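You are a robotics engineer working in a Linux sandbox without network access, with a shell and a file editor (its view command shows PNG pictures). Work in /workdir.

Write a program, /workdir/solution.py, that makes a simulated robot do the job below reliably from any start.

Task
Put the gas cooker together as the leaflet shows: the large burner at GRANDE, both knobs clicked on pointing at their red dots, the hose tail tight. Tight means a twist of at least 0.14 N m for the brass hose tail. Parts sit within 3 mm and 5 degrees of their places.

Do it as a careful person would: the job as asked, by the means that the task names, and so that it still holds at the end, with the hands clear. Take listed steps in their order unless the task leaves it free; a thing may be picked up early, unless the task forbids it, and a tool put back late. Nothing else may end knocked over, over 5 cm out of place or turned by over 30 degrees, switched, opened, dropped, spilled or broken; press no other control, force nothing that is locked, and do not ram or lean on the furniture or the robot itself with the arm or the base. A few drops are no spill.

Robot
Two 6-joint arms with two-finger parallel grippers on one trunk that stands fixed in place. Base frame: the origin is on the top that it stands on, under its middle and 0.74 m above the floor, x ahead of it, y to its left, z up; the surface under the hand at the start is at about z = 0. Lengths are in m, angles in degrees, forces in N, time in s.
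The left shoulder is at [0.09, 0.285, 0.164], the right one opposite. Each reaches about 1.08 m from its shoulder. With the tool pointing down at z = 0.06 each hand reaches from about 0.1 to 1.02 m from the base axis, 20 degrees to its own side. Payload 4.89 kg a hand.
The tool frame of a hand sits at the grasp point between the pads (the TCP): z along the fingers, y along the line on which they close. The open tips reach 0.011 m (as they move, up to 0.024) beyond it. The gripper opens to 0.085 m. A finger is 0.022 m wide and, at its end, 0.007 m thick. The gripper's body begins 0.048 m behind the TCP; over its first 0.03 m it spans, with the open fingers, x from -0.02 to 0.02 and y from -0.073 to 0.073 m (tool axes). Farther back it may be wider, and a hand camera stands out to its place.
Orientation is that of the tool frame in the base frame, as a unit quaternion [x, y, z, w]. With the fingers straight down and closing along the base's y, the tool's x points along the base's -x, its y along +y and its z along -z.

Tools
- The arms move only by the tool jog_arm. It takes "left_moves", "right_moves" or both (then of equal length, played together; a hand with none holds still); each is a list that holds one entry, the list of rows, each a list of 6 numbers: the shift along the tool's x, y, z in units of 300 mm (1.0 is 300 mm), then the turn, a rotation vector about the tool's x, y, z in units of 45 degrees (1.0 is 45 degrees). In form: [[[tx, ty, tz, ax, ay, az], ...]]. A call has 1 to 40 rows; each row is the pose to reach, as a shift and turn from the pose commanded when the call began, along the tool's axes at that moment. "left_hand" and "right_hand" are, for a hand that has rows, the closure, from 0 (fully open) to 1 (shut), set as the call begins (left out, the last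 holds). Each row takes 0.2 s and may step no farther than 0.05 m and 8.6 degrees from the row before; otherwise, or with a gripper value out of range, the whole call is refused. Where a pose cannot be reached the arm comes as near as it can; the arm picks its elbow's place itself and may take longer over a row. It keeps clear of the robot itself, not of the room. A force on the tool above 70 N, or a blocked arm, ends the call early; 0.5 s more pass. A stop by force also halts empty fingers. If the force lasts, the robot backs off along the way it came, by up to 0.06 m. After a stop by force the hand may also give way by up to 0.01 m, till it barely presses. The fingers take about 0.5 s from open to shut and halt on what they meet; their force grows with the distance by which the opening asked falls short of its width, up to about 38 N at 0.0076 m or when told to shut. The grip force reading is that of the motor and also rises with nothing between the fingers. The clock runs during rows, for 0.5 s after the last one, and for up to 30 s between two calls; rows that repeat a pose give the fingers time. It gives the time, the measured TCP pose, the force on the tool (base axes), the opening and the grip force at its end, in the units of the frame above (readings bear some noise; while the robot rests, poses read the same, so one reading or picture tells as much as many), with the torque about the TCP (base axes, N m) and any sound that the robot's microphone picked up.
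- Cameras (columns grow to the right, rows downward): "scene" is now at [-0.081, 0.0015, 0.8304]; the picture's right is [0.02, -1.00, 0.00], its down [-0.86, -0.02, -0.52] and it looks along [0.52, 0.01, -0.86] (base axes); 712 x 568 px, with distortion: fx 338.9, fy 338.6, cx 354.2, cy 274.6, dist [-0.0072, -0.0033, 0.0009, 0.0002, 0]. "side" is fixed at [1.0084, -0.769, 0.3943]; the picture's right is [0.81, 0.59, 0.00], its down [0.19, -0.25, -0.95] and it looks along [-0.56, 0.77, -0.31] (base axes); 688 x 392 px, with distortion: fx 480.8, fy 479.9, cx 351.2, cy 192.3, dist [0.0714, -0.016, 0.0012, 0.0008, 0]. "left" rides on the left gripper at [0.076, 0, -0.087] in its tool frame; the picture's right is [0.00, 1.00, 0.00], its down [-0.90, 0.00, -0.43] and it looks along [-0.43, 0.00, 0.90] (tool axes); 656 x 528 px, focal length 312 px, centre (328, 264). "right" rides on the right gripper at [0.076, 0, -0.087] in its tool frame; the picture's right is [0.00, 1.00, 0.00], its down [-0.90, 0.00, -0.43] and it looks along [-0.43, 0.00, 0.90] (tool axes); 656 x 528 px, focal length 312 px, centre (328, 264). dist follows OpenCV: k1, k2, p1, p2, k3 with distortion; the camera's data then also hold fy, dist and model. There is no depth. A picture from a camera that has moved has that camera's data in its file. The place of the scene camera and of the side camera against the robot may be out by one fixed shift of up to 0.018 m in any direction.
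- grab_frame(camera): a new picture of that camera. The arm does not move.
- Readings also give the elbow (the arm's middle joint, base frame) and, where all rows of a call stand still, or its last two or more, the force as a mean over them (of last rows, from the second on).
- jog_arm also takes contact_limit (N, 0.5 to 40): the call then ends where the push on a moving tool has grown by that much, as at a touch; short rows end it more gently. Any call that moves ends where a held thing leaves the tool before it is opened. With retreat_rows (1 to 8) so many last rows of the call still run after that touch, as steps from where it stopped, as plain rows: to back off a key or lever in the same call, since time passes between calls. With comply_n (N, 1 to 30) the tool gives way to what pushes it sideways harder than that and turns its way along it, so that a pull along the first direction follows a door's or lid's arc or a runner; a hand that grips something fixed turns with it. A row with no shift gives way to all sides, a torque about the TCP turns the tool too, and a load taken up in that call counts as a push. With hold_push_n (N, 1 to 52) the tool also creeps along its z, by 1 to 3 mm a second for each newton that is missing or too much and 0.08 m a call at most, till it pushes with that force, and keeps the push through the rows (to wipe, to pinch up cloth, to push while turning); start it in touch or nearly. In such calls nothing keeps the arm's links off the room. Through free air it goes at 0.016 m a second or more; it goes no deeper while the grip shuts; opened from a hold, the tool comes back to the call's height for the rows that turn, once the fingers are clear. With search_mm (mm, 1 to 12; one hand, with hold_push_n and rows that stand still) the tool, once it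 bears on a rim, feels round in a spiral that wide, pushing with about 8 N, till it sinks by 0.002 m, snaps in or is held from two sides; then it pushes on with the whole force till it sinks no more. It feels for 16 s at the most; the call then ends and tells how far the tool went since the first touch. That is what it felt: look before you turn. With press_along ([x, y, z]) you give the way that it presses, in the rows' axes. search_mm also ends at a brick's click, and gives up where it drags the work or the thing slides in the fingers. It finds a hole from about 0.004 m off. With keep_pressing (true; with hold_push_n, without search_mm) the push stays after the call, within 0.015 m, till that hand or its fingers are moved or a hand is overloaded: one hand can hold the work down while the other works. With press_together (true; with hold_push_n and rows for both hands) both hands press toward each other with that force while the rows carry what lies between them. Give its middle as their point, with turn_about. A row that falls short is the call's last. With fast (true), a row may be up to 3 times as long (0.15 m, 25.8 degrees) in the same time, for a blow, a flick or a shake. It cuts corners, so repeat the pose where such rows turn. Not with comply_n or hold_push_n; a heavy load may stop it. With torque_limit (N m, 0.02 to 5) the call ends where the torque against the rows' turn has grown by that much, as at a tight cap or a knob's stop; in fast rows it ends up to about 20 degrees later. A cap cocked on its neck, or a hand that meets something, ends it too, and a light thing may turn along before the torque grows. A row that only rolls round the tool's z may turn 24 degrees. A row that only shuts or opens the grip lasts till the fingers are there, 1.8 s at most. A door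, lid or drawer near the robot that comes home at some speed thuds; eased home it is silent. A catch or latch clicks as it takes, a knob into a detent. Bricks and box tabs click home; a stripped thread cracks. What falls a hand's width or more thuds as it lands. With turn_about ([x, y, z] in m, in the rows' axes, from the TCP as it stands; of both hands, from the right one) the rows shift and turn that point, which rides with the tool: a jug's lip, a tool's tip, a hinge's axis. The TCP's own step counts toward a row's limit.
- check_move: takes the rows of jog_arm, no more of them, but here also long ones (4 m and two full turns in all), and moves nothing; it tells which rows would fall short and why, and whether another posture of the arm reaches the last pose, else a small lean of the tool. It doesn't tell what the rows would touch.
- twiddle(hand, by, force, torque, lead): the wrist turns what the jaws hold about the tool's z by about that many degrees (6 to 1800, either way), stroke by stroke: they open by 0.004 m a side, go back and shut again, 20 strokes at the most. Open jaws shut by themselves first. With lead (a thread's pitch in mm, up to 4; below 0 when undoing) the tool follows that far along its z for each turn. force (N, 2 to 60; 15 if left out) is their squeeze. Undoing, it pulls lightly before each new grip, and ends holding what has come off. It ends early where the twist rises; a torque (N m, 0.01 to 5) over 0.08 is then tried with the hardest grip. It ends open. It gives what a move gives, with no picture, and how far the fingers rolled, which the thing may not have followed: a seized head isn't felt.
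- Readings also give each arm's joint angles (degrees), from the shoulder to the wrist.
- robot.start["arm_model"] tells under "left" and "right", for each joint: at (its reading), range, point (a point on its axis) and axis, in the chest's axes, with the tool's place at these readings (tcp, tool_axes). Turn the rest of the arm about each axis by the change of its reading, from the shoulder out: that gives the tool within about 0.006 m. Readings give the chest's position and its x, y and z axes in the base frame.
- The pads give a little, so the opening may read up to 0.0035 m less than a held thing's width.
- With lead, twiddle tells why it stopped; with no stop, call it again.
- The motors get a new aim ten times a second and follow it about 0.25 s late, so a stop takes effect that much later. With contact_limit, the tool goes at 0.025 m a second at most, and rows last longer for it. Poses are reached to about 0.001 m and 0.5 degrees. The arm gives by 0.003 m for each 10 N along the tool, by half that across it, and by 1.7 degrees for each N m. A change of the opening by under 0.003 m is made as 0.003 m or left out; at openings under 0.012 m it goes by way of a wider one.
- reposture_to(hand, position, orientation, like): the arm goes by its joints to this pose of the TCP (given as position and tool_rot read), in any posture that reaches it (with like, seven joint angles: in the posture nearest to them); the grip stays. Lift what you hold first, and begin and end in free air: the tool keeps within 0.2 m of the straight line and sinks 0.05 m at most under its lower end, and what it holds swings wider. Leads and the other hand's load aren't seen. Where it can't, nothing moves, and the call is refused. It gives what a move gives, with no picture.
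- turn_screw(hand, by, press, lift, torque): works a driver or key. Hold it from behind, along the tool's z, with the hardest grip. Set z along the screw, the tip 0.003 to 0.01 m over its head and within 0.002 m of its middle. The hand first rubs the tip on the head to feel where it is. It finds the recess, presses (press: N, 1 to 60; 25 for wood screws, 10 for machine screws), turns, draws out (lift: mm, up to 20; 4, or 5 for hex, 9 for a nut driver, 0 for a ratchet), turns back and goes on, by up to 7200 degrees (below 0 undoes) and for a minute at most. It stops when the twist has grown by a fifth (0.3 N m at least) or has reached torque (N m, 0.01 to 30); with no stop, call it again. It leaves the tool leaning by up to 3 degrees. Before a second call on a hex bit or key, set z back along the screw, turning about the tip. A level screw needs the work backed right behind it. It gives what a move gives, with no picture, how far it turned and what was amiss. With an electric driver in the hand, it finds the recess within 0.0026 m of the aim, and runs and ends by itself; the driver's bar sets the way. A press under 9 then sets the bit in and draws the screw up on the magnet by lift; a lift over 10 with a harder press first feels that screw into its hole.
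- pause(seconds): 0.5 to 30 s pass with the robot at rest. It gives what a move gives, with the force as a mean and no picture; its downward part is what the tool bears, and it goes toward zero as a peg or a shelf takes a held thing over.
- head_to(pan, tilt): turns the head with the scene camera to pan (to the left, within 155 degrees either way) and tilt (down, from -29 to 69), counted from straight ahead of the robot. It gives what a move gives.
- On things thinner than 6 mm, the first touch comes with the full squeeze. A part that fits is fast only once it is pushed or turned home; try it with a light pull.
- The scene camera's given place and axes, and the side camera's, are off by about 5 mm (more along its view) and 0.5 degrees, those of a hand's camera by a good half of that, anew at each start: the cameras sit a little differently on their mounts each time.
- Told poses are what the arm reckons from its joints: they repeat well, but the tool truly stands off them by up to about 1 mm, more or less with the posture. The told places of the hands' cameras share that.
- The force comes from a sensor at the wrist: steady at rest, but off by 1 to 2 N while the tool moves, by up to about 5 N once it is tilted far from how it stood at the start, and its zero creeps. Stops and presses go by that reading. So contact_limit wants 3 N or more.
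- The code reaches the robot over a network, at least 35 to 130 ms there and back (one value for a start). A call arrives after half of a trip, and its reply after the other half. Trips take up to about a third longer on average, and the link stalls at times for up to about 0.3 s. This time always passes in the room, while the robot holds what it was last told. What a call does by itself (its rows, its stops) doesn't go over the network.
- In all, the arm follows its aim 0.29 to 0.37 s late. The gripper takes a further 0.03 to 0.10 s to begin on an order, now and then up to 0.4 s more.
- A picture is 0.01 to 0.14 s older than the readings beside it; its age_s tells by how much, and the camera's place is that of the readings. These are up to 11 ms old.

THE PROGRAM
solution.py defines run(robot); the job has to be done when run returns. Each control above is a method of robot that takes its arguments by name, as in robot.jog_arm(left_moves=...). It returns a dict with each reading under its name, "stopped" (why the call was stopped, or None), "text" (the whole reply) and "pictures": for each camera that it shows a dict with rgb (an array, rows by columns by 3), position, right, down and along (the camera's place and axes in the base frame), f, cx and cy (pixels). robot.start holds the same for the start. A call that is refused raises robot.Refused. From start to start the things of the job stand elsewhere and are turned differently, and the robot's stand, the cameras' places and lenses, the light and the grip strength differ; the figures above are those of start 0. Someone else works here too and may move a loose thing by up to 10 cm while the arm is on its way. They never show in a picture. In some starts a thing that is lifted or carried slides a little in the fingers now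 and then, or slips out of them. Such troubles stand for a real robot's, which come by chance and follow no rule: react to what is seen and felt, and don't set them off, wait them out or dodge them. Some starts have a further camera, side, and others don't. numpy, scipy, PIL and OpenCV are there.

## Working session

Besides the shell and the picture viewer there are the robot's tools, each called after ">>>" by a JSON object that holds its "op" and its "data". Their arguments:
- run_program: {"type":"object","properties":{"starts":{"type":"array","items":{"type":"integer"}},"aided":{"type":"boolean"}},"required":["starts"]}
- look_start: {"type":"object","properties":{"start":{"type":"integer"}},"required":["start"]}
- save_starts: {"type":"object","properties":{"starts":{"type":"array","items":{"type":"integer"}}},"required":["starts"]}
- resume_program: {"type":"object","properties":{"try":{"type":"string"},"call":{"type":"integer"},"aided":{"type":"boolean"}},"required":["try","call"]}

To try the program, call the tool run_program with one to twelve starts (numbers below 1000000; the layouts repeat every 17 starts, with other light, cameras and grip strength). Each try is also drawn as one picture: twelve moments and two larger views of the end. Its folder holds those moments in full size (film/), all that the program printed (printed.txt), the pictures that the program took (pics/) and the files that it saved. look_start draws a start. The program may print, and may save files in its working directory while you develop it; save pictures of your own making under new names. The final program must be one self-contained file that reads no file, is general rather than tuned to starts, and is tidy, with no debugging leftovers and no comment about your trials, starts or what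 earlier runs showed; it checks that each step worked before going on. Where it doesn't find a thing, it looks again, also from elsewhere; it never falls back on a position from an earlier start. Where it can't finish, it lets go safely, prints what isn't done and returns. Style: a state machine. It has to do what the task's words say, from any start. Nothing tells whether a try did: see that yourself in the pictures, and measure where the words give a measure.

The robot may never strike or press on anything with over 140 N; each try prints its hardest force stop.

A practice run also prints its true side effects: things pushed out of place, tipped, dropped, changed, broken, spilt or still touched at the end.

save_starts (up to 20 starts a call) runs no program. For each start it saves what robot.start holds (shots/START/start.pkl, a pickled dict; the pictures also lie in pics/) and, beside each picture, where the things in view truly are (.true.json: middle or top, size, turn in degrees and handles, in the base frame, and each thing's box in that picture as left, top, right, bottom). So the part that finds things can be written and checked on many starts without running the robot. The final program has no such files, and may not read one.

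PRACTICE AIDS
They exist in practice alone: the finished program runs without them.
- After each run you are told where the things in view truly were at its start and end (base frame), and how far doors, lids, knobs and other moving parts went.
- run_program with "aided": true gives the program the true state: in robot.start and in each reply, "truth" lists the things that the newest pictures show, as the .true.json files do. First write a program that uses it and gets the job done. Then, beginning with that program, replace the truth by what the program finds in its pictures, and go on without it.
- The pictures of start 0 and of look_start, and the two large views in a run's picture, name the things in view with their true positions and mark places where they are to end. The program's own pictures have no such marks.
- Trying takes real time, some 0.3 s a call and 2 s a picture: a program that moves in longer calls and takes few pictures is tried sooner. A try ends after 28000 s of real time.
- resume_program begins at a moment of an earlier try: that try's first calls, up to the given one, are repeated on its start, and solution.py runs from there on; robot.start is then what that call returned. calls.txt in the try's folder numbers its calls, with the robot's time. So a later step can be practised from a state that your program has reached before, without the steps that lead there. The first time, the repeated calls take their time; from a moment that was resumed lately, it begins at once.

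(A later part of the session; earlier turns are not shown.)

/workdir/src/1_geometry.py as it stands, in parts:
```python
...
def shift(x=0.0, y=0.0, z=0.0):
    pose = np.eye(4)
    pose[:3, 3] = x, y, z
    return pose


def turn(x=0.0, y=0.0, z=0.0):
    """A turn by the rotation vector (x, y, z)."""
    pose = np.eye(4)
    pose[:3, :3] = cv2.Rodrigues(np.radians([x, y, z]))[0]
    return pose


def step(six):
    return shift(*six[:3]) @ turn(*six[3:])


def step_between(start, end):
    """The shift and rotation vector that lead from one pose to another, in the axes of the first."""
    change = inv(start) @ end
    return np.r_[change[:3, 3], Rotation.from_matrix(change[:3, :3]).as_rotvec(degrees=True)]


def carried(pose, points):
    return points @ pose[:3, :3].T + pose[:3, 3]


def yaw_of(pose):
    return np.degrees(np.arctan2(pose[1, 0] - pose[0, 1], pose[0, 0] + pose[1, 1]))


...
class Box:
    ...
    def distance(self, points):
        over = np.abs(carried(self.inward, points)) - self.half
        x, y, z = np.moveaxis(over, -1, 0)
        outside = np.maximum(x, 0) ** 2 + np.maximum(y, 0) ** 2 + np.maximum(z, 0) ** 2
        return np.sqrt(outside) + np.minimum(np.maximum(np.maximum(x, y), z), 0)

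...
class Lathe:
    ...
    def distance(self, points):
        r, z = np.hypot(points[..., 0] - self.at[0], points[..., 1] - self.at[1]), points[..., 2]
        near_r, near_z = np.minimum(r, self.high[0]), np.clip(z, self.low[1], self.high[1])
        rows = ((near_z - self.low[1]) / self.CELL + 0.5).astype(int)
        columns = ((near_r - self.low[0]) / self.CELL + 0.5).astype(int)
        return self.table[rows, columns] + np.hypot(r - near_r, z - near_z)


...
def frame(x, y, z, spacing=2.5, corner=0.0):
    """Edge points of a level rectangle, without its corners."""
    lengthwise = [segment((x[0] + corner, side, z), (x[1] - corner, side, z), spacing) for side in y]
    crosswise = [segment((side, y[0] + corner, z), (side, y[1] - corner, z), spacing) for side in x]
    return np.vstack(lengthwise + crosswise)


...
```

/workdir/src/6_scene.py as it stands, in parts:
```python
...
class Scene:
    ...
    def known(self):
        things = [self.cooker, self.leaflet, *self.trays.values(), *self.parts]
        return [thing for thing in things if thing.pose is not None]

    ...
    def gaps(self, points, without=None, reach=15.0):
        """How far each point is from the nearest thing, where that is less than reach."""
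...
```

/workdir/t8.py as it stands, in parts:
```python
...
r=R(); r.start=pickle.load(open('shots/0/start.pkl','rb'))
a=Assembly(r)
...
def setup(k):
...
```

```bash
cat > 7_motion.py <<'E'

# ---------------------------------------------------------------- moving among the things

CAMERA_IN_TOOL = np.array([76.0, 0.0, -87.0])
APPROACH_HEIGHT = 45.0
CRUISE_HEIGHTS = (0, 110, 140, 170, 210, 260, 320, 400)
JOINT_WEIGHTS = np.array([1.0, 1.0, 1.0, 2.0, 2.0, 1.0])


class Pilot:
    """Plans and makes the moves of one hand at a time, while the other one rests."""

    def __init__(self, link, scene):
        self.scene = scene
        self.hands = {name: Hand(link, name) for name in ("right", "left")}
        self.hand = self.hands["right"]
        self.load = None  # the part in the fingers
        self.hold = None  # its pose in the tool's frame

    def other(self, hand):
        return self.hands["left" if hand.name == "right" else "right"]

    def use(self, hand):
        """Sends the other hand to rest and goes on with this one."""
        self.hand = self.other(hand)
        if apart(self.hand.tool, self.hand.rest) > 20:
            self.travel(self.hand.rest, FULL_OPENING)
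        self.hand = hand

    def risk(self, tool, opening, without=None, posture=None):
        """The cost of a pose of the tool for coming near to things; endless where it can't be reached."""
        posture = self.hand.posture(tool) if posture is None else posture
        if posture is None:
            return np.inf
        pads, rest = (carried(tool, skin) for skin in gripper_skin(round(opening)))
        arm, other = self.hand.body(posture), self.other(self.hand)
        other_arm = other_body(other, tuple(other.tool.ravel().round(1)))
        between = norm(arm[:, None, :3] - other_arm[:, :3], axis=2) - arm[:, 3:] - other_arm[:, 3]
        gaps = self.scene.gaps(np.r_[pads, rest], without)
        return (crowding(gaps[:len(pads)], PAD_MARGIN) + crowding(gaps[len(pads):], BODY_MARGIN)
                + crowding(self.scene.gaps(arm[:, :3], without, reach=80) - arm[:, 3], BODY_MARGIN)
                + crowding(between, ARM_MARGIN))

    def effort(self, tool):
        """How far the joints are from a pose of the tool, in degrees."""
        here, there = self.hand.posture(self.hand.tool, spare=-5), self.hand.posture(tool)
        return np.inf if there is None else norm((there - here) * JOINT_WEIGHTS)

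    def route(self, start, end):
        """The postures from one pose to another, or None where there is no way."""
        first, last = self.hand.posture(start, spare=-5), self.hand.posture(end, spare=0)
        if first is None or last is None:
            return None
        return np.linspace(first, last, int(norm(last - first) / 0.6) + 2)[1:]

    def route_risk(self, postures, opening):
        worst = 0.0
        for posture in postures[::-4]:
            tool = self.hand.tool_at(posture)
            risk = self.risk(tool, opening, self.load, posture)
            if self.load:
                load = carried(tool @ self.hold, np.r_[self.load.shape.edges[::4, :3], np.zeros((1, 3))])
                risk += crowding(self.scene.gaps(load, self.load), BODY_MARGIN + 4)
            worst = max(worst, risk + crowding(self.scene.gaps(carried(tool, np.array([[0, 0, 20.0]])), self.load), 15))
        return worst

    def travel(self, goal, opening=None):
        """Rises as far as is needed, crosses over and comes down to a pose."""
        hand, start = self.hand, self.hand.tool
        plans = []
        for height in CRUISE_HEIGHTS:
            top, over = (shift(z=max(0, height - pose[2, 3])) @ pose for pose in (start, goal))
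            postures = self.route(top, over)
            if postures is not None:
                risk = self.route_risk(postures, max(hand.opening, opening or 0))
                plans.append((risk + height / 100, top, postures))
                if risk < 0.5:
                    break
        if not plans:
            raise Trouble("there is no way to a pose")
        _, top, postures = min(plans, key=lambda plan: plan[0])
        if apart(start, top) > 1:
            hand.straight(top)
        hand.follow([hand.tool_at(posture) for posture in postures], opening)
        if apart(hand.tool, goal) > 2:
            hand.straight(goal)

    def look_at(self, point, distance, slant=0.0, yaws=range(0, 360, 30)):
        """Takes a picture of a point from a distance, as nearly at a slant to the vertical as the things allow."""
        options = []
        for yaw, tilt in itertools.product(yaws, (-14, -2, 11, 24, 37)):
            attitude = turn(z=yaw) @ DOWN @ turn(y=tilt)
            sight = carried(turn(y=-11), np.array([0, 0, distance]))
            tool = shift(*(point - carried(attitude, CAMERA_IN_TOOL + sight))) @ attitude
            line = np.linspace(carried(tool, CAMERA_IN_TOOL), point, 30)[:22]
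            hidden = 10 * (self.scene.gaps(line).min() < 5)
            options.append((((11 - tilt - slant) / 12) ** 2 + self.effort(tool) / 100 + hidden, tool))
        cost, tool = cheapest(options, lambda tool, _: self.risk(shift(z=-12) @ tool, FULL_OPENING))
        if cost > 40:
            raise Trouble("there is no pose to look from")
        self.travel(tool, FULL_OPENING)
        self.hand.jog(np.zeros((1, 6)))
        return self.hand.look()

    def choose_setting(self, part, hold, opening):
        """The cost and the pose of the tool for setting a part, held so, into its place."""
        seat = self.scene.seat_of(part)
        goals = [seat @ turn(z=yaw) @ inv(hold) for yaw in range(0, 360, part.shape.period or 30)]

        def risk(goal, _):
            return (self.risk(goal, opening, part) + self.risk(shift(z=part.entry + APPROACH_HEIGHT) @ goal, opening, part)
                    + 3 * (self.hand.posture(goal, spare=100 if part.shape is TAIL else 15) is None))

        return cheapest([(self.effort(goal) / 150, goal) for goal in goals], risk)

    def choose_grip(self, part, haste):
        """The grip that keeps best clear of things, both where the part lies and where it goes."""
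        def risk(grip, bound):
            tool = part.pose @ grip.pose
            cost = self.effort(tool) * haste
            cost += sum(12 for failed in part.failed_grips if norm(step_between(failed, tool)) < 25)
            for lift, opening, without in ((0, grip.opening, None), (0, grip.width, part),
                                           (APPROACH_HEIGHT / 2, grip.opening, part), (APPROACH_HEIGHT, grip.opening, part)):
                if cost < bound:
                    cost += self.risk(shift(z=lift) @ tool, opening, without) * (1 if lift == 0 else 0.5)
            return cost + (self.choose_setting(part, inv(grip.pose), grip.width + 9)[0] if cost < bound else 0)

        return cheapest([(grip.cost, grip) for grip in part.grips], risk)


@functools.lru_cache(maxsize=4)
def other_body(hand, tool):
    posture = hand.posture(hand.tool, spare=-5)
    return np.r_[hand.body(posture), [[*hand.tool[:3, 3], 60]]]


def cheapest(options, further_cost):
    """The (cost, option) with the least cost, once further_cost(option, bound) is added to each."""
    best = np.inf, None
    for cost, option in sorted(options, key=lambda entry: entry[0]):
        if cost >= best[0] - 0.3:
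            break
        total = cost + further_cost(option, best[0] - cost)
        if total < best[0]:
            best = total, option
    return best

E
cat > 8_task.py <<'E'

# ---------------------------------------------------------------- the job

MAX_ATTEMPTS = 7
TAIL_TORQUE = 0.2
SEARCH_POINTS = ((500, 340), (310, 340), (480, 60), (480, 560), (230, 480), (640, 250))


class State(enum.Enum):
    SURVEY = enum.auto()
    NEXT = enum.auto()
    FIND = enum.auto()
    APPROACH = enum.auto()
    TAKE = enum.auto()
    CARRY = enum.auto()
    SET = enum.auto()
    CLICK = enum.auto()
    SCREW = enum.auto()
    RELEASE = enum.auto()
    CHECK = enum.auto()
    RECOVER = enum.auto()
    LEAVE = enum.auto()
    END = enum.auto()


class Assembly:
    """The state machine. Each state is the method of its name, which gives the next state."""

    def __init__(self, robot):
        self.link, self.scene = Link(robot), Scene()
        self.pilot = Pilot(self.link, self.scene)
        self.part = self.grip = self.origin = None
        self.views = []
        self.troubles = 0

    @property
    def hand(self):
        return self.pilot.hand

    def run(self):
        state = State.SURVEY
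        while state is not State.END:
            try:
                state = getattr(self, state.name.lower())()
            except Trouble as trouble:
                print(f"{self.part.name if self.part else 'the survey'}: {trouble}")
                self.troubles += 1
                if isinstance(trouble, Dropped):
                    self.lose_load()
                state = State.RECOVER

    # -- finding out where things are

    def survey(self):
        for hand in self.pilot.hands.values():
            self.pilot.use(hand)
            self.overlook()
            self.calibrate()
        self.search()
        self.scene.sort_pairs()
        return State.NEXT

    def overlook(self):
        """Finds the cooker and the leaflet from high above."""
        for x, y in ((470, 30), (540, 60), (430, 90)):
            view = self.pilot.look_at(np.array([x, y * self.hand.side, PLATE_TOP]), 450, yaws=[0])
            if self.scene.find_cooker(view):
                self.scene.find_leaflet(view)
                return
        raise Trouble("the cooker is not to be seen")

    def calibrate(self):
        """Learns how the hand's camera sits on its mount, from close pictures of the cooker."""
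        cooker, side = self.scene.cooker, self.hand.side
        near = side * np.sign(cooker.pose[1, 0] or 1)
        aims = [((70 * near, 20), 200, 12, -90), ((45 * near, -50), 170, 24, 0), ((0, 0), 300, -12, 45),
                ((70 * near, 30), 170, 24, 90), ((40 * near, 0), 210, 0, 160)]
        views = [self.pilot.look_at(carried(cooker.pose, np.array([*aim, PLATE_TOP])), distance, slant,
                                    [side * (yaw + more) for more in (0, -20, 20)])
                 for aim, distance, slant, yaw in aims]
        fitted = Thing(COOKER, cooker.pose)
        refine(fitted, views, (5, 5, 0.01, 0.01, 0.01, 1), self.scene.fitted(), (14, 10, 6, 4, 2.5, 1.5, 1.5),
               mount_slack=(3, 3, 3, 0.4, 0.4, 0.4))
        if match(fitted, views) < 0.4:
            self.hand.camera.mount = np.eye(4)
            raise Trouble("the pictures of the cooker don't agree")
        self.scene.move_cooker(fitted.pose)

    def search(self):
        """Looks over the table, a stretch at a time, till no part is missing."""
        for number, (x, y) in enumerate(SEARCH_POINTS):
            for hand in (self.hand, self.pilot.other(self.hand)):
                if self.scene.missing():
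                    self.pilot.use(hand)
                    point = np.array([x, y * hand.side, 0.0])
                    view = self.pilot.look_at(point, 400, yaws=[0, 30, -30, 60, -60])
                    if number == 0:
                        self.scene.find_tray(hand.side, view)
                    self.scene.find_missing(view, point, 300)
        if self.scene.missing():
            self.scene.mistaken.clear()
            raise Trouble("not to be seen: " + ", ".join(part.name for part in self.scene.missing()))

    # -- one part after the other

    def next(self):
        self.part = next((part for part in self.scene.parts if not part.fitted), None)
        return State.FIND if self.part else State.LEAVE

    def find(self):
        """Takes a close look at the part from above, with the hand on its side."""
        part = self.part
        if part.pose is None:
            self.search()
        self.pilot.use(self.pilot.hands["left" if part.pose[1, 3] > 0 else "right"])
        view = self.pilot.look_at(part.middle, 150 + part.shape.size)
        if not self.scene.sight(part, view):
            self.scene.mistaken.append((part.shape, part.middle))
            part.pose = None
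            raise Trouble("it is not where it was seen")
        self.views = [view]
        return State.APPROACH

    def approach(self):
        """Goes to just above the part and looks once more, to see how it lies and that it has not been moved."""
        part = self.part
        cost, self.grip = self.pilot.choose_grip(part, haste=0.005)
        for _ in range(4):
            if self.grip is None:
                raise Trouble("there is no way to take it")
            self.pilot.travel(shift(z=APPROACH_HEIGHT) @ part.pose @ self.grip.pose, self.grip.opening)
            view, expected = self.hand.look(), part.pose
            if not self.scene.sight(part, view) or apart(expected, part.pose) > 8:
                raise Trouble("it has been moved")
            self.views.append(view)
            if self.scene.measure(part, self.views) < 0.35:
                raise Trouble("the pictures of it don't agree")
            cost, self.grip = self.pilot.choose_grip(part, haste=0.1)
            if self.grip and norm(step_between(self.hand.tool, part.pose @ self.grip.pose)[3:]) < 10:
                return State.TAKE
        raise Trouble("there is no way to take it")

    def take(self):
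        part, grip, hand = self.part, self.grip, self.hand
        goal = part.pose @ grip.pose
        part.failed_grips.append(goal)
        hand.straight(shift(z=APPROACH_HEIGHT - 5) @ goal, grip.opening)
        hand.settle(shift(z=APPROACH_HEIGHT - 5) @ goal)
        if hand.straight(goal, stride=4.5, contact_limit=5) and apart(hand.tool, goal) > 1.5:
            raise Trouble("the fingers met something")
        hand.grip(0)
        if not max(grip.width - 3.5, 2) < hand.opening < grip.width + 2.5:
            hand.grip(grip.opening)
            raise Trouble("the fingers did not close on it")
        self.pilot.load, self.pilot.hold, self.origin = part, inv(grip.pose), hand.tool
        hand.straight(shift(z=20) @ hand.tool, stride=8)
        part.failed_grips.pop()
        return State.CARRY

    def carry(self):
        """Brings the part over its place, a little to one side so that the camera sees both."""
        part, pilot = self.part, self.pilot
        _, goal = pilot.choose_setting(part, pilot.hold, self.grip.width + 9)
        if goal is None:
            raise Trouble("its place can't be reached")
        aside = 0 if part.shape in (DISH, SUPPORT) else -22
        pilot.travel(shift(aside * goal[0, 0], aside * goal[1, 0], part.entry + 26) @ goal)
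        return State.SET

    def set(self):
        """Sees how the part lies in the fingers and where its place is, and lowers it till it bears."""
        part, pilot, hand, scene = self.part, self.pilot, self.hand, self.scene
        view = hand.look()
        self.see_hold(view)
        if not scene.follow_cooker(view, scene.known()):
            self.overlook()
            return State.CARRY
        if part.base:
            refine(part.base, [view], (0.5, 0.5, 0.01, 0.01, 0.01, 0.01), scene.known(), (2.5, 1.5))
        seat = scene.seat_of(part)
        twist = yaw_of(inv(seat) @ part.pose)
        goal = seat @ turn(z=twist - (wrapped(twist, part.shape.period) if part.shape.period else 0)) @ inv(pilot.hold)
        hand.settle(shift(z=part.entry + 4) @ goal, stride=12)
        hand.straight(shift(z=-2.5) @ goal, stride=2.5, contact_limit=5)
        allowed = {KNOB: 4.0, TAIL: 8.8}.get(part.shape, 1.5)
        if self.height_left() > allowed:
            hand.press(8, search_mm=3)
        if self.height_left() > allowed:
            part.attempts += 1
            hand.straight(shift(z=part.entry + 15) @ hand.tool, stride=8)
            if part.attempts % 3 == 0:
                raise Trouble("it does not go into its place")
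            return State.CARRY
        return {KNOB: State.CLICK, TAIL: State.SCREW}.get(part.shape, State.RELEASE)

    def see_hold(self, view):
        """Measures the part's pose in the fingers, where it may have slid or swung."""
        part, pilot, tool = self.part, self.pilot, self.hand.tool
        slack = (1.5, 1.5, 1.5, 3, 3, 2 if part.shape.period else 0.01)
        pads = shift(z=tip_reach(self.hand.opening) - 4)
        slips = [shift(x, 0, z) @ pads @ turn(y=swing) @ inv(pads)
                 for x, z, swing in itertools.product((0, -3, 3), (0, 3, 6), (0, -8, 8))]
        score, best = best_fit([Thing(part.shape, tool @ slip @ pilot.hold) for slip in slips], [view], slack, (), (5, 3, 1.5))
        if score < 0.25:
            raise Trouble("it is not seen in the fingers")
        part.pose, pilot.hold = best.pose, inv(tool) @ best.pose

    def height_left(self):
        self.part.pose = self.hand.tool @ self.pilot.hold
        return self.scene.misfit(self.part)[1]

    def click(self):
        """Pushes a knob down its spindle, harder and harder, till it snaps home."""
        self.link.sounds.clear()
        for force in (20, 32, 42, 52):
            self.hand.press(force)
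            if any("snap" in sound or "click" in sound for sound in self.link.sounds):
                return State.RELEASE
        raise Trouble("it did not click")

    def screw(self):
        """Screws the hose tail on till it is tight."""
        for _ in range(4):
            reply = self.link.call("twiddle", hand=self.hand.name, by=1800, lead=1.25, torque=TAIL_TORQUE)
            print(reply["text"])
            if reply["stopped"]:
                break
        return State.RELEASE

    def release(self):
        part, hand = self.part, self.hand
        self.height_left()
        self.pilot.load = None
        hand.grip(self.grip.width + 10)
        hand.straight(shift(z=APPROACH_HEIGHT) @ hand.tool, stride=12)
        return State.CHECK

    def check(self):
        """Sees that the part sits in its place."""
        part = self.part
        self.hand.grip(FULL_OPENING)
        view = self.hand.look()
        others = [thing for thing in self.scene.known() if thing is not part]
        self.scene.follow_cooker(view, self.scene.known())
        seated = self.scene.seat_of(part) @ turn(z=yaw_of(inv(self.scene.seat_of(part)) @ part.pose))
        slack = (1.5, 1.5, 1.5, 3, 3, 3 if part.shape.period else 0.01)
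        score, best = best_fit([Thing(part.shape, pose) for pose in (part.pose, seated)], [view], slack, others, (4, 2.5, 1.5))
        part.pose = best.pose
        if score < 0.3 or (np.abs(self.scene.misfit(part)) > (2.2, 2.0, 3.5, 3.5)).any():
            raise Trouble("it does not sit in its place")
        part.fitted = True
        return State.NEXT

    # -- when something goes wrong, and at the end

    def lose_load(self):
        if self.pilot.load:
            x, y = (self.hand.tool @ self.pilot.hold)[:2, 3]
            self.part.pose = shift(*self.scene.places(np.array([x, y]), 1, 1)[0])
        self.pilot.load = None

    def put_back(self):
        """Sets the held part down where it was taken from."""
        hand = self.hand
        self.pilot.travel(shift(z=30) @ self.origin)
        hand.straight(shift(z=-1) @ self.origin, stride=4, contact_limit=4)
        self.part.pose = hand.tool @ self.pilot.hold
        self.pilot.load = None
        hand.grip(self.grip.opening)

    def recover(self):
        if self.part:
            self.part.attempts += 1
        if self.troubles > 40 or (self.part.attempts if self.part else 2 * self.troubles) > MAX_ATTEMPTS:
            return State.LEAVE
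        if self.pilot.load:
            self.put_back()
        if self.hand.tool[2, 3] < 160:
            self.hand.straight(shift(z=APPROACH_HEIGHT) @ self.hand.tool, stride=15)
        return State.FIND if self.part else State.SURVEY

    def leave(self):
        """Lets go, takes the hands away and tells what is not done."""
        for action in (self.put_back if self.pilot.load else None, lambda: self.pilot.use(self.pilot.other(self.hand))):
            try:
                if action:
                    action()
            except Trouble as trouble:
                print(f"while leaving: {trouble}")
        undone = [part.name for part in self.scene.parts if not part.fitted]
        print("Not done: " + ", ".join(undone) if undone else "The cooker is put together.")
        return State.END


def run(robot):
    Assembly(robot).run()
E
cat > /workdir/devwrap.py <<'E'

# ---- development wrapper
import pickle, time
np.set_printoptions(precision=1, suppress=True, linewidth=200)
def _show(T): return "None" if T is None else f"({T[0,3]:.1f},{T[1,3]:.1f},{T[2,3]:.1f}) y{yaw_of(T):.1f} t{tilt_of(T):.1f}"
_LOG=open('log.txt','w'); _N=[0]; _SH=[]; _T0=time.process_time()
def _log(*a): print(*a,file=_LOG,flush=True)
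_call=Link.call
def _c(self,control,**a):
    _N[0]+=1
    try: r=_call(self,control,**a)
    except Trouble as t: _log('   REFUSED',t); raise
    h='left' if 'left_moves' in a or a.get('hand')=='left' else 'right'
    extra={k:v for k,v in a.items() if not k.endswith('_moves') and k not in('press_along','hand')}
    ex=[l for l in r['text'].split('\n') if not l.startswith(('left_','right_','chest','head pan','t:','left joints','right joints','hardest','stops so'))]
    _log(f"   #{_N[0]} t{r['t']:.0f} {control[:3]} {h[0]} n{len(a.get(h+'_moves',[[]])[0])}",{k:round(v,2) for k,v in extra.items()} or '',np.array(r[h+'_position'])*1000,'F',r[h+'_force'],'Tz',r[h+'_wrist_torque'][2],'w',round(r[h+'_width']*1000,1),'pan',r[h+'_joint angles'][0],'j7',r[h+'_joint angles'][6],ex or '')
    return r
Link.call=_c
_look=Hand.look
def _l(self):
    _N[0]+=1; v=_look(self); _SH.append(dict(n=_N[0],hand=self.name,told=v.told,tool=v.tool,opening=self.opening,mount=self.camera.mount,white=self.camera.white,focal=v.focal,middle=v.middle,state=_ST[0],png=cv2.imencode('.png',np.uint8(v.image))[1],things=[(getattr(t,'name',''),t.pose) for t in _A[0].scene.known()]))
    _log(f"   #{_N[0]} look {len(_SH)-1}"); return v
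Hand.look=_l
_bf=best_fit
def best_fit(guesses,views,slack,others,spans):
    first=guesses[0].pose if guesses else None
    s,b=_bf(guesses,views,slack,others,spans)
    if b is not None and (_ST[0].split()[0]!='SURVEY' or b.shape in(COOKER,LEAFLET,TRAY)): _log(f"     fit {'cooker' if b.shape is COOKER else ''} {s:.2f} v{len(views)}",_show(b.pose),'moved',step_between(first,b.pose))
    return s,b
_cg=Pilot.choose_grip
def _g(self,part,haste):
    t=time.process_time(); c,g=_cg(self,part,haste)
    if g: _log(f"     grip cost {c:.1f} own {g.cost:.1f} lean {tilt_of(g.pose@DOWN):.0f} yaw {yaw_of(part.pose@g.pose@DOWN):.0f} open {g.opening:.0f} cpu {time.process_time()-t:.1f}")
    return c,g
Pilot.choose_grip=_g
_ST=['']; _A=[None]
def _wrap(name):
    f=getattr(Assembly,name)
    def g(self):
        _ST[0]=name.upper()+' '+(self.part.name if self.part else ''); _log(_ST[0],f'cpu {time.process_time()-_T0:.0f}')
        try: r=f(self)
        except Trouble as t: _log('  TROUBLE',t); raise
        if name=='survey':
            for t in self.scene.known(): _log('  ',getattr(t,'name',''),_show(t.pose))
            for h in self.pilot.hands.values(): _log('  mount',np.round(step_between(np.eye(4),h.camera.mount),2).tolist(),h.camera.white)
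        if name in('check','set','click','screw'): _log('  misfit',self.scene.misfit(self.part))
        return r
    setattr(Assembly,name,g)
for _s in State:
    if _s is not State.END: _wrap(_s.name.lower())
def run(robot):
    a=_A[0]=Assembly(robot)
    DEVHOOK(a)
    try: a.run()
    finally:
        pickle.dump(_SH,open('views.pkl','wb')); _log('END cpu',time.process_time()-_T0,[l for l in a.link.reading['text'].split('\n') if l.startswith(('hardest','stops so'))])
        for p in a.scene.parts:
            if p.fitted: _log('  final',p.name,a.scene.misfit(p))
def DEVHOOK(a): pass
E
cat > /workdir/build.sh <<'E'
#!/bin/bash
# usage: build.sh [final | hookfile]
cd /workdir
cat src/[0-9]_*.py | cat -s | python3 -c "
import sys,re
s=sys.stdin.read()
s=re.sub(r'\n+(?=(def |class |@|# -----))', '\n\n\n', s)
s=re.sub(r'(\n@[^\n]*)\n+', r'\1\n', s)
s=re.sub(r'(\n# -----[^\n]*)\n+', r'\1\n\n', s)
s=re.sub(r'(\n(?:    [^\n]*))\n\n(?=[A-Z_]+(?:, [A-Z_]+)* = )', r'\1\n\n\n', s)
sys.stdout.write(s.rstrip()+'\n')" > solution.py
if [ "$1" != final ]; then cat devwrap.py >> solution.py; [ -n "$1" ] && cat "$1" >> solution.py; fi
python3 -m py_compile solution.py && wc -l solution.py
E
chmod +x /workdir/build.sh; cd /workdir && cat > t8.py <<'E'
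from dev import *
class R: pass
r=R(); r.start=pickle.load(open('shots/0/start.pkl','rb'))
a=Assembly(r)
for h in a.pilot.hands.values():
    q=h.posture(h.tool); print(q,r.start[h.name+'_joint angles'],step_between(h.tool,h.tool_at(q)),h.posture(h.rest))
NAMES={DISH:'dish',SUPPORT:'support',KNOB:'knob',TAIL:'tail',HEAD[-1]:'large burner head',HEAD[1]:'small burner head',RING[-1]:'large brass',RING[1]:'small brass',CAP[-1]:'large black',CAP[1]:'small black'}
def setup(k):
    a=Assembly(r); s=a.scene; tr=truth(k); P=lambda t,z:shift(t['centre'][0]*1000,t['centre'][1]*1000,z)@turn(z=t['yaw'])
    s.cooker.pose=P([t for t in tr if 'body' in t['name']][0],0)@shift(y=-17); s.leaflet.pose=pickle.load(open(f'shots/{k}/leaflet.pkl','rb'))
    for t in tr:
        if 'tray' in t['name']: s.trays[int(np.sign(t['centre'][1]))].pose=P(t,0)@turn(z=90)
    for p in s.parts:
        t=sorted([t for t in tr if NAMES[p.shape] in t['name']],key=lambda t:-p.side*t['centre'][1])[0]
        p.pose=P(t,(t['centre'][2]-t['size'][2]/2)*1000)
    return a
import sys
for k in map(int,sys.argv[1:]):
    a=setup(k); out=f'{k}:'; t0=time.time()
    for p in a.scene.parts:
        rd=dict(r.start); a.link.reading=rd
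        for h in a.pilot.hands.values(): rd[h.name+'_position']=h.rest[:3,3]/1000; rd[h.name+'_tool_rot']=[0,1,0,0]
        a.pilot.hand=a.pilot.hands['left' if p.pose[1,3]>0 else 'right']
        c,g=a.pilot.choose_grip(p,0.005)
        out+=f" {p.name.split()[-1][:4]}{a.hand.name[0]} {c:.0f}"+(f"/{tilt_of(g.pose@DOWN):.0f}" if g and tilt_of(g.pose@DOWN)>1 else '')
        p.pose=a.scene.seat_of(p); p.fitted=True
    print(out,round(time.time()-t0))
E
python3 t8.py $(seq 0 16)
```

```text
[ 25.37   3.2   85.75   0.1    0.05 -25.37] [25.4, 3.2, 0.0, 85.8, 88.9, 90.0, 25.4] [ 0. -0.  0.  0.  0. -0.] [  2.75 -17.05  84.29   0.     0.    -2.75]
[-12.35  15.76  81.91   0.     0.    12.47] [-12.4, 15.7, 0.0, 81.9, 97.6, 90.0, -12.4] [ 0.  0. -0. -0. -0. -0.] [  2.75 -17.05  84.29   0.     0.    -2.75]
0: dishr 66/8 dishl 1 headl 1 headr 20/15 ringr 2/8 ringl 1 capl 1 capr 3/8 suppr 9/22 suppl 1 knobr 107/8 knobl 1 taill 4 10
1: dishr 4/8 dishl 1 headl 1/8 headr 1 ringr 1 ringl 1 capl 3 capr 2/8 suppr 6/22 suppl 1 knobr 1 knobl 1 taill 4 3
2: dishr 1 dishl 466/30 headl 203/30 headr 1 ringr 1 ringl 5/15 capl 1 capr 4/8 suppr 1 suppl 4/15 knobr 1 knobl 765/8 taill 1547 15
3: dishr 50/22 dishl 1 headl 2/8 headr 2/8 ringr 1 ringl 1 capl 4 capr 5/8 suppr 3/15 suppl 1 knobr 95/8 knobl 1 taill 4 10
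4: dishr 312/30 dishl 1 headl 1 headr 14/30 ringr 3/15 ringl 1 capl 1 capr 20/30 suppr 149/30 suppl 1 knobr 332/8 knobl 1 taill 4 12
5: dishr 18/22 dishl 1 headl 1 headr 1 ringr 1 ringl 1 capl 3/8 capr 1 suppr 1/8 suppl 1 knobr 31/8 knobl 1 taill 4 7
6: dishr 1 dishl 1 headl 1 headr 1 ringr 1 ringl 1 capl 11 capr 5/8 suppr 1 suppl 1 knobr 1 knobl 8/8 taill 52 6
7: dishr 101/30 dishl 1 headl 1 headr 12/15 ringr 1/8 ringl 1 capl 1 capr 2/8 suppr 3/15 suppl 1 knobr 202/8 knobl 1 taill 4 12
8: dishr 72/22 dishl 1 headl 1 headr 11/22 ringr 1/8 ringl 1 capl 22 capr 4/8 suppr 6/22 suppl 1 knobr 154/8 knobl 1 taill 4 14
9: dishr 1 dishl 1 headl 1 headr 1 ringr 1 ringl 1 capl 1 capr 1 suppr 1 suppl 1 knobr 1 knobl 1 taill 4 3
10: dishr 158/30 dishl 1 headl 1 headr 4/15 ringr 1/8 ringl 1 capl 3 capr 6 suppr 35/30 suppl 1 knobr 220/8 knobl 1 taill 4 10
11: dishr 1 dishl 1 headl 1 headr 1 ringr 1 ringl 1 capl 3/8 capr 2/8 suppr 1 suppl 1 knobr 1 knobl 1 taill 4 3
12: dishr 191/30 dishl 1 headl 1 headr 14/22 ringr 1/8 ringl 1 capl 1 capr 5/8 suppr 1/8 suppl 1 knobr 365/8 knobl 1 taill 4 11
13: dishr 19/22 dishl 1 headl 1 headr 3/8 ringr 1 ringl 1 capl 2 capr 4/8 suppr 1 suppl 1 knobr 94/8 knobl 1 taill 4 8
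14: dishr 159/30 dishl 1 headl 1 headr 182/30 ringr 11/22 ringl 1 capl 3/8 capr 9/15 suppr 42/22 suppl 1 knobr 874/8 knobl 1 taill 4 16
15: dishr 1 dishl 8/15 headl 1 headr 1 ringr 1 ringl 1 capl 2/8 capr 1 suppr 1 suppl 6/15 knobr 1 knobl 3 taill 7 5
16: dishr 1 dishl 1 headl 1 headr 1 ringr 1 ringl 1 capl 2/8 capr 4/8 suppr 1 suppl 1/8 knobr 1 knobl 2/8 taill 5 2
```

```bash
cd /workdir && python3 - <<'E'
s=open('t8.py').read()
s=s.replace("a=setup(k); out=f'{k}:'; t0=time.time()","""a=setup(k); L=a.scene.leaflet; L0=L.pose; goal=shift(L0[0,3],0)@turn(z=yaw_of(L0)*0); goal=shift(y=-carried(goal,np.array([-151.,0,0]))[1])@goal
    rim=frame((-193,0),(-210,210),3,5)[:,:3]; gaps={}
    for f in np.linspace(0,1,12):
        P=carried(L0@step(step_between(L0,goal)*f),rim)
        for t in a.scene.known():
            if t is not L:
                n=getattr(t,'name','tray' if t.shape is TRAY else 'cooker'); gaps[n]=min(gaps.get(n,99),t.distance(P).min(),t.distance(P+[0,0,6]).min())
    L.pose=goal; out=f'{k}: '+str({n:round(g) for n,g in gaps.items() if g<12}); t0=time.time()""")
s=s.replace("""out+=f" {p.name""","""if c>2.5: out+=f" {p.name""").replace("print(q,r.start","0 and print(q,r.start")
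open('t9.py','w').write(s)
E
python3 t9.py $(seq 0 16)
```

```text
0: {'the small burner cap': 10} taill 4 2
1: {} capl 3 taill 4 2
2: {} capr 4/8 taill 4 3
3: {} capl 4 capr 5/8 taill 4 3
4: {'the small burner cap': -5} capl 110/15 capr 6/15 taill 4 6
5: {} capl 3/8 taill 4 3
6: {} capl 11 capr 5/8 taill 22 6
7: {} taill 4 2
8: {} capl 22 taill 4 6
9: {} taill 4 3
10: {'the small burner cap': -1} capl 24/8 capr 4/8 taill 4 5
11: {} capl 3/8 taill 4 3
12: {'the small burner cap': -5} capl 21/15 capr 5/8 taill 4 5
13: {} capr 4/8 taill 4 3
14: {} ringr 3 capl 3/8 capr 5/8 taill 104 7
15: {} taill 4 2
16: {} capr 10/15 taill 4 3
```

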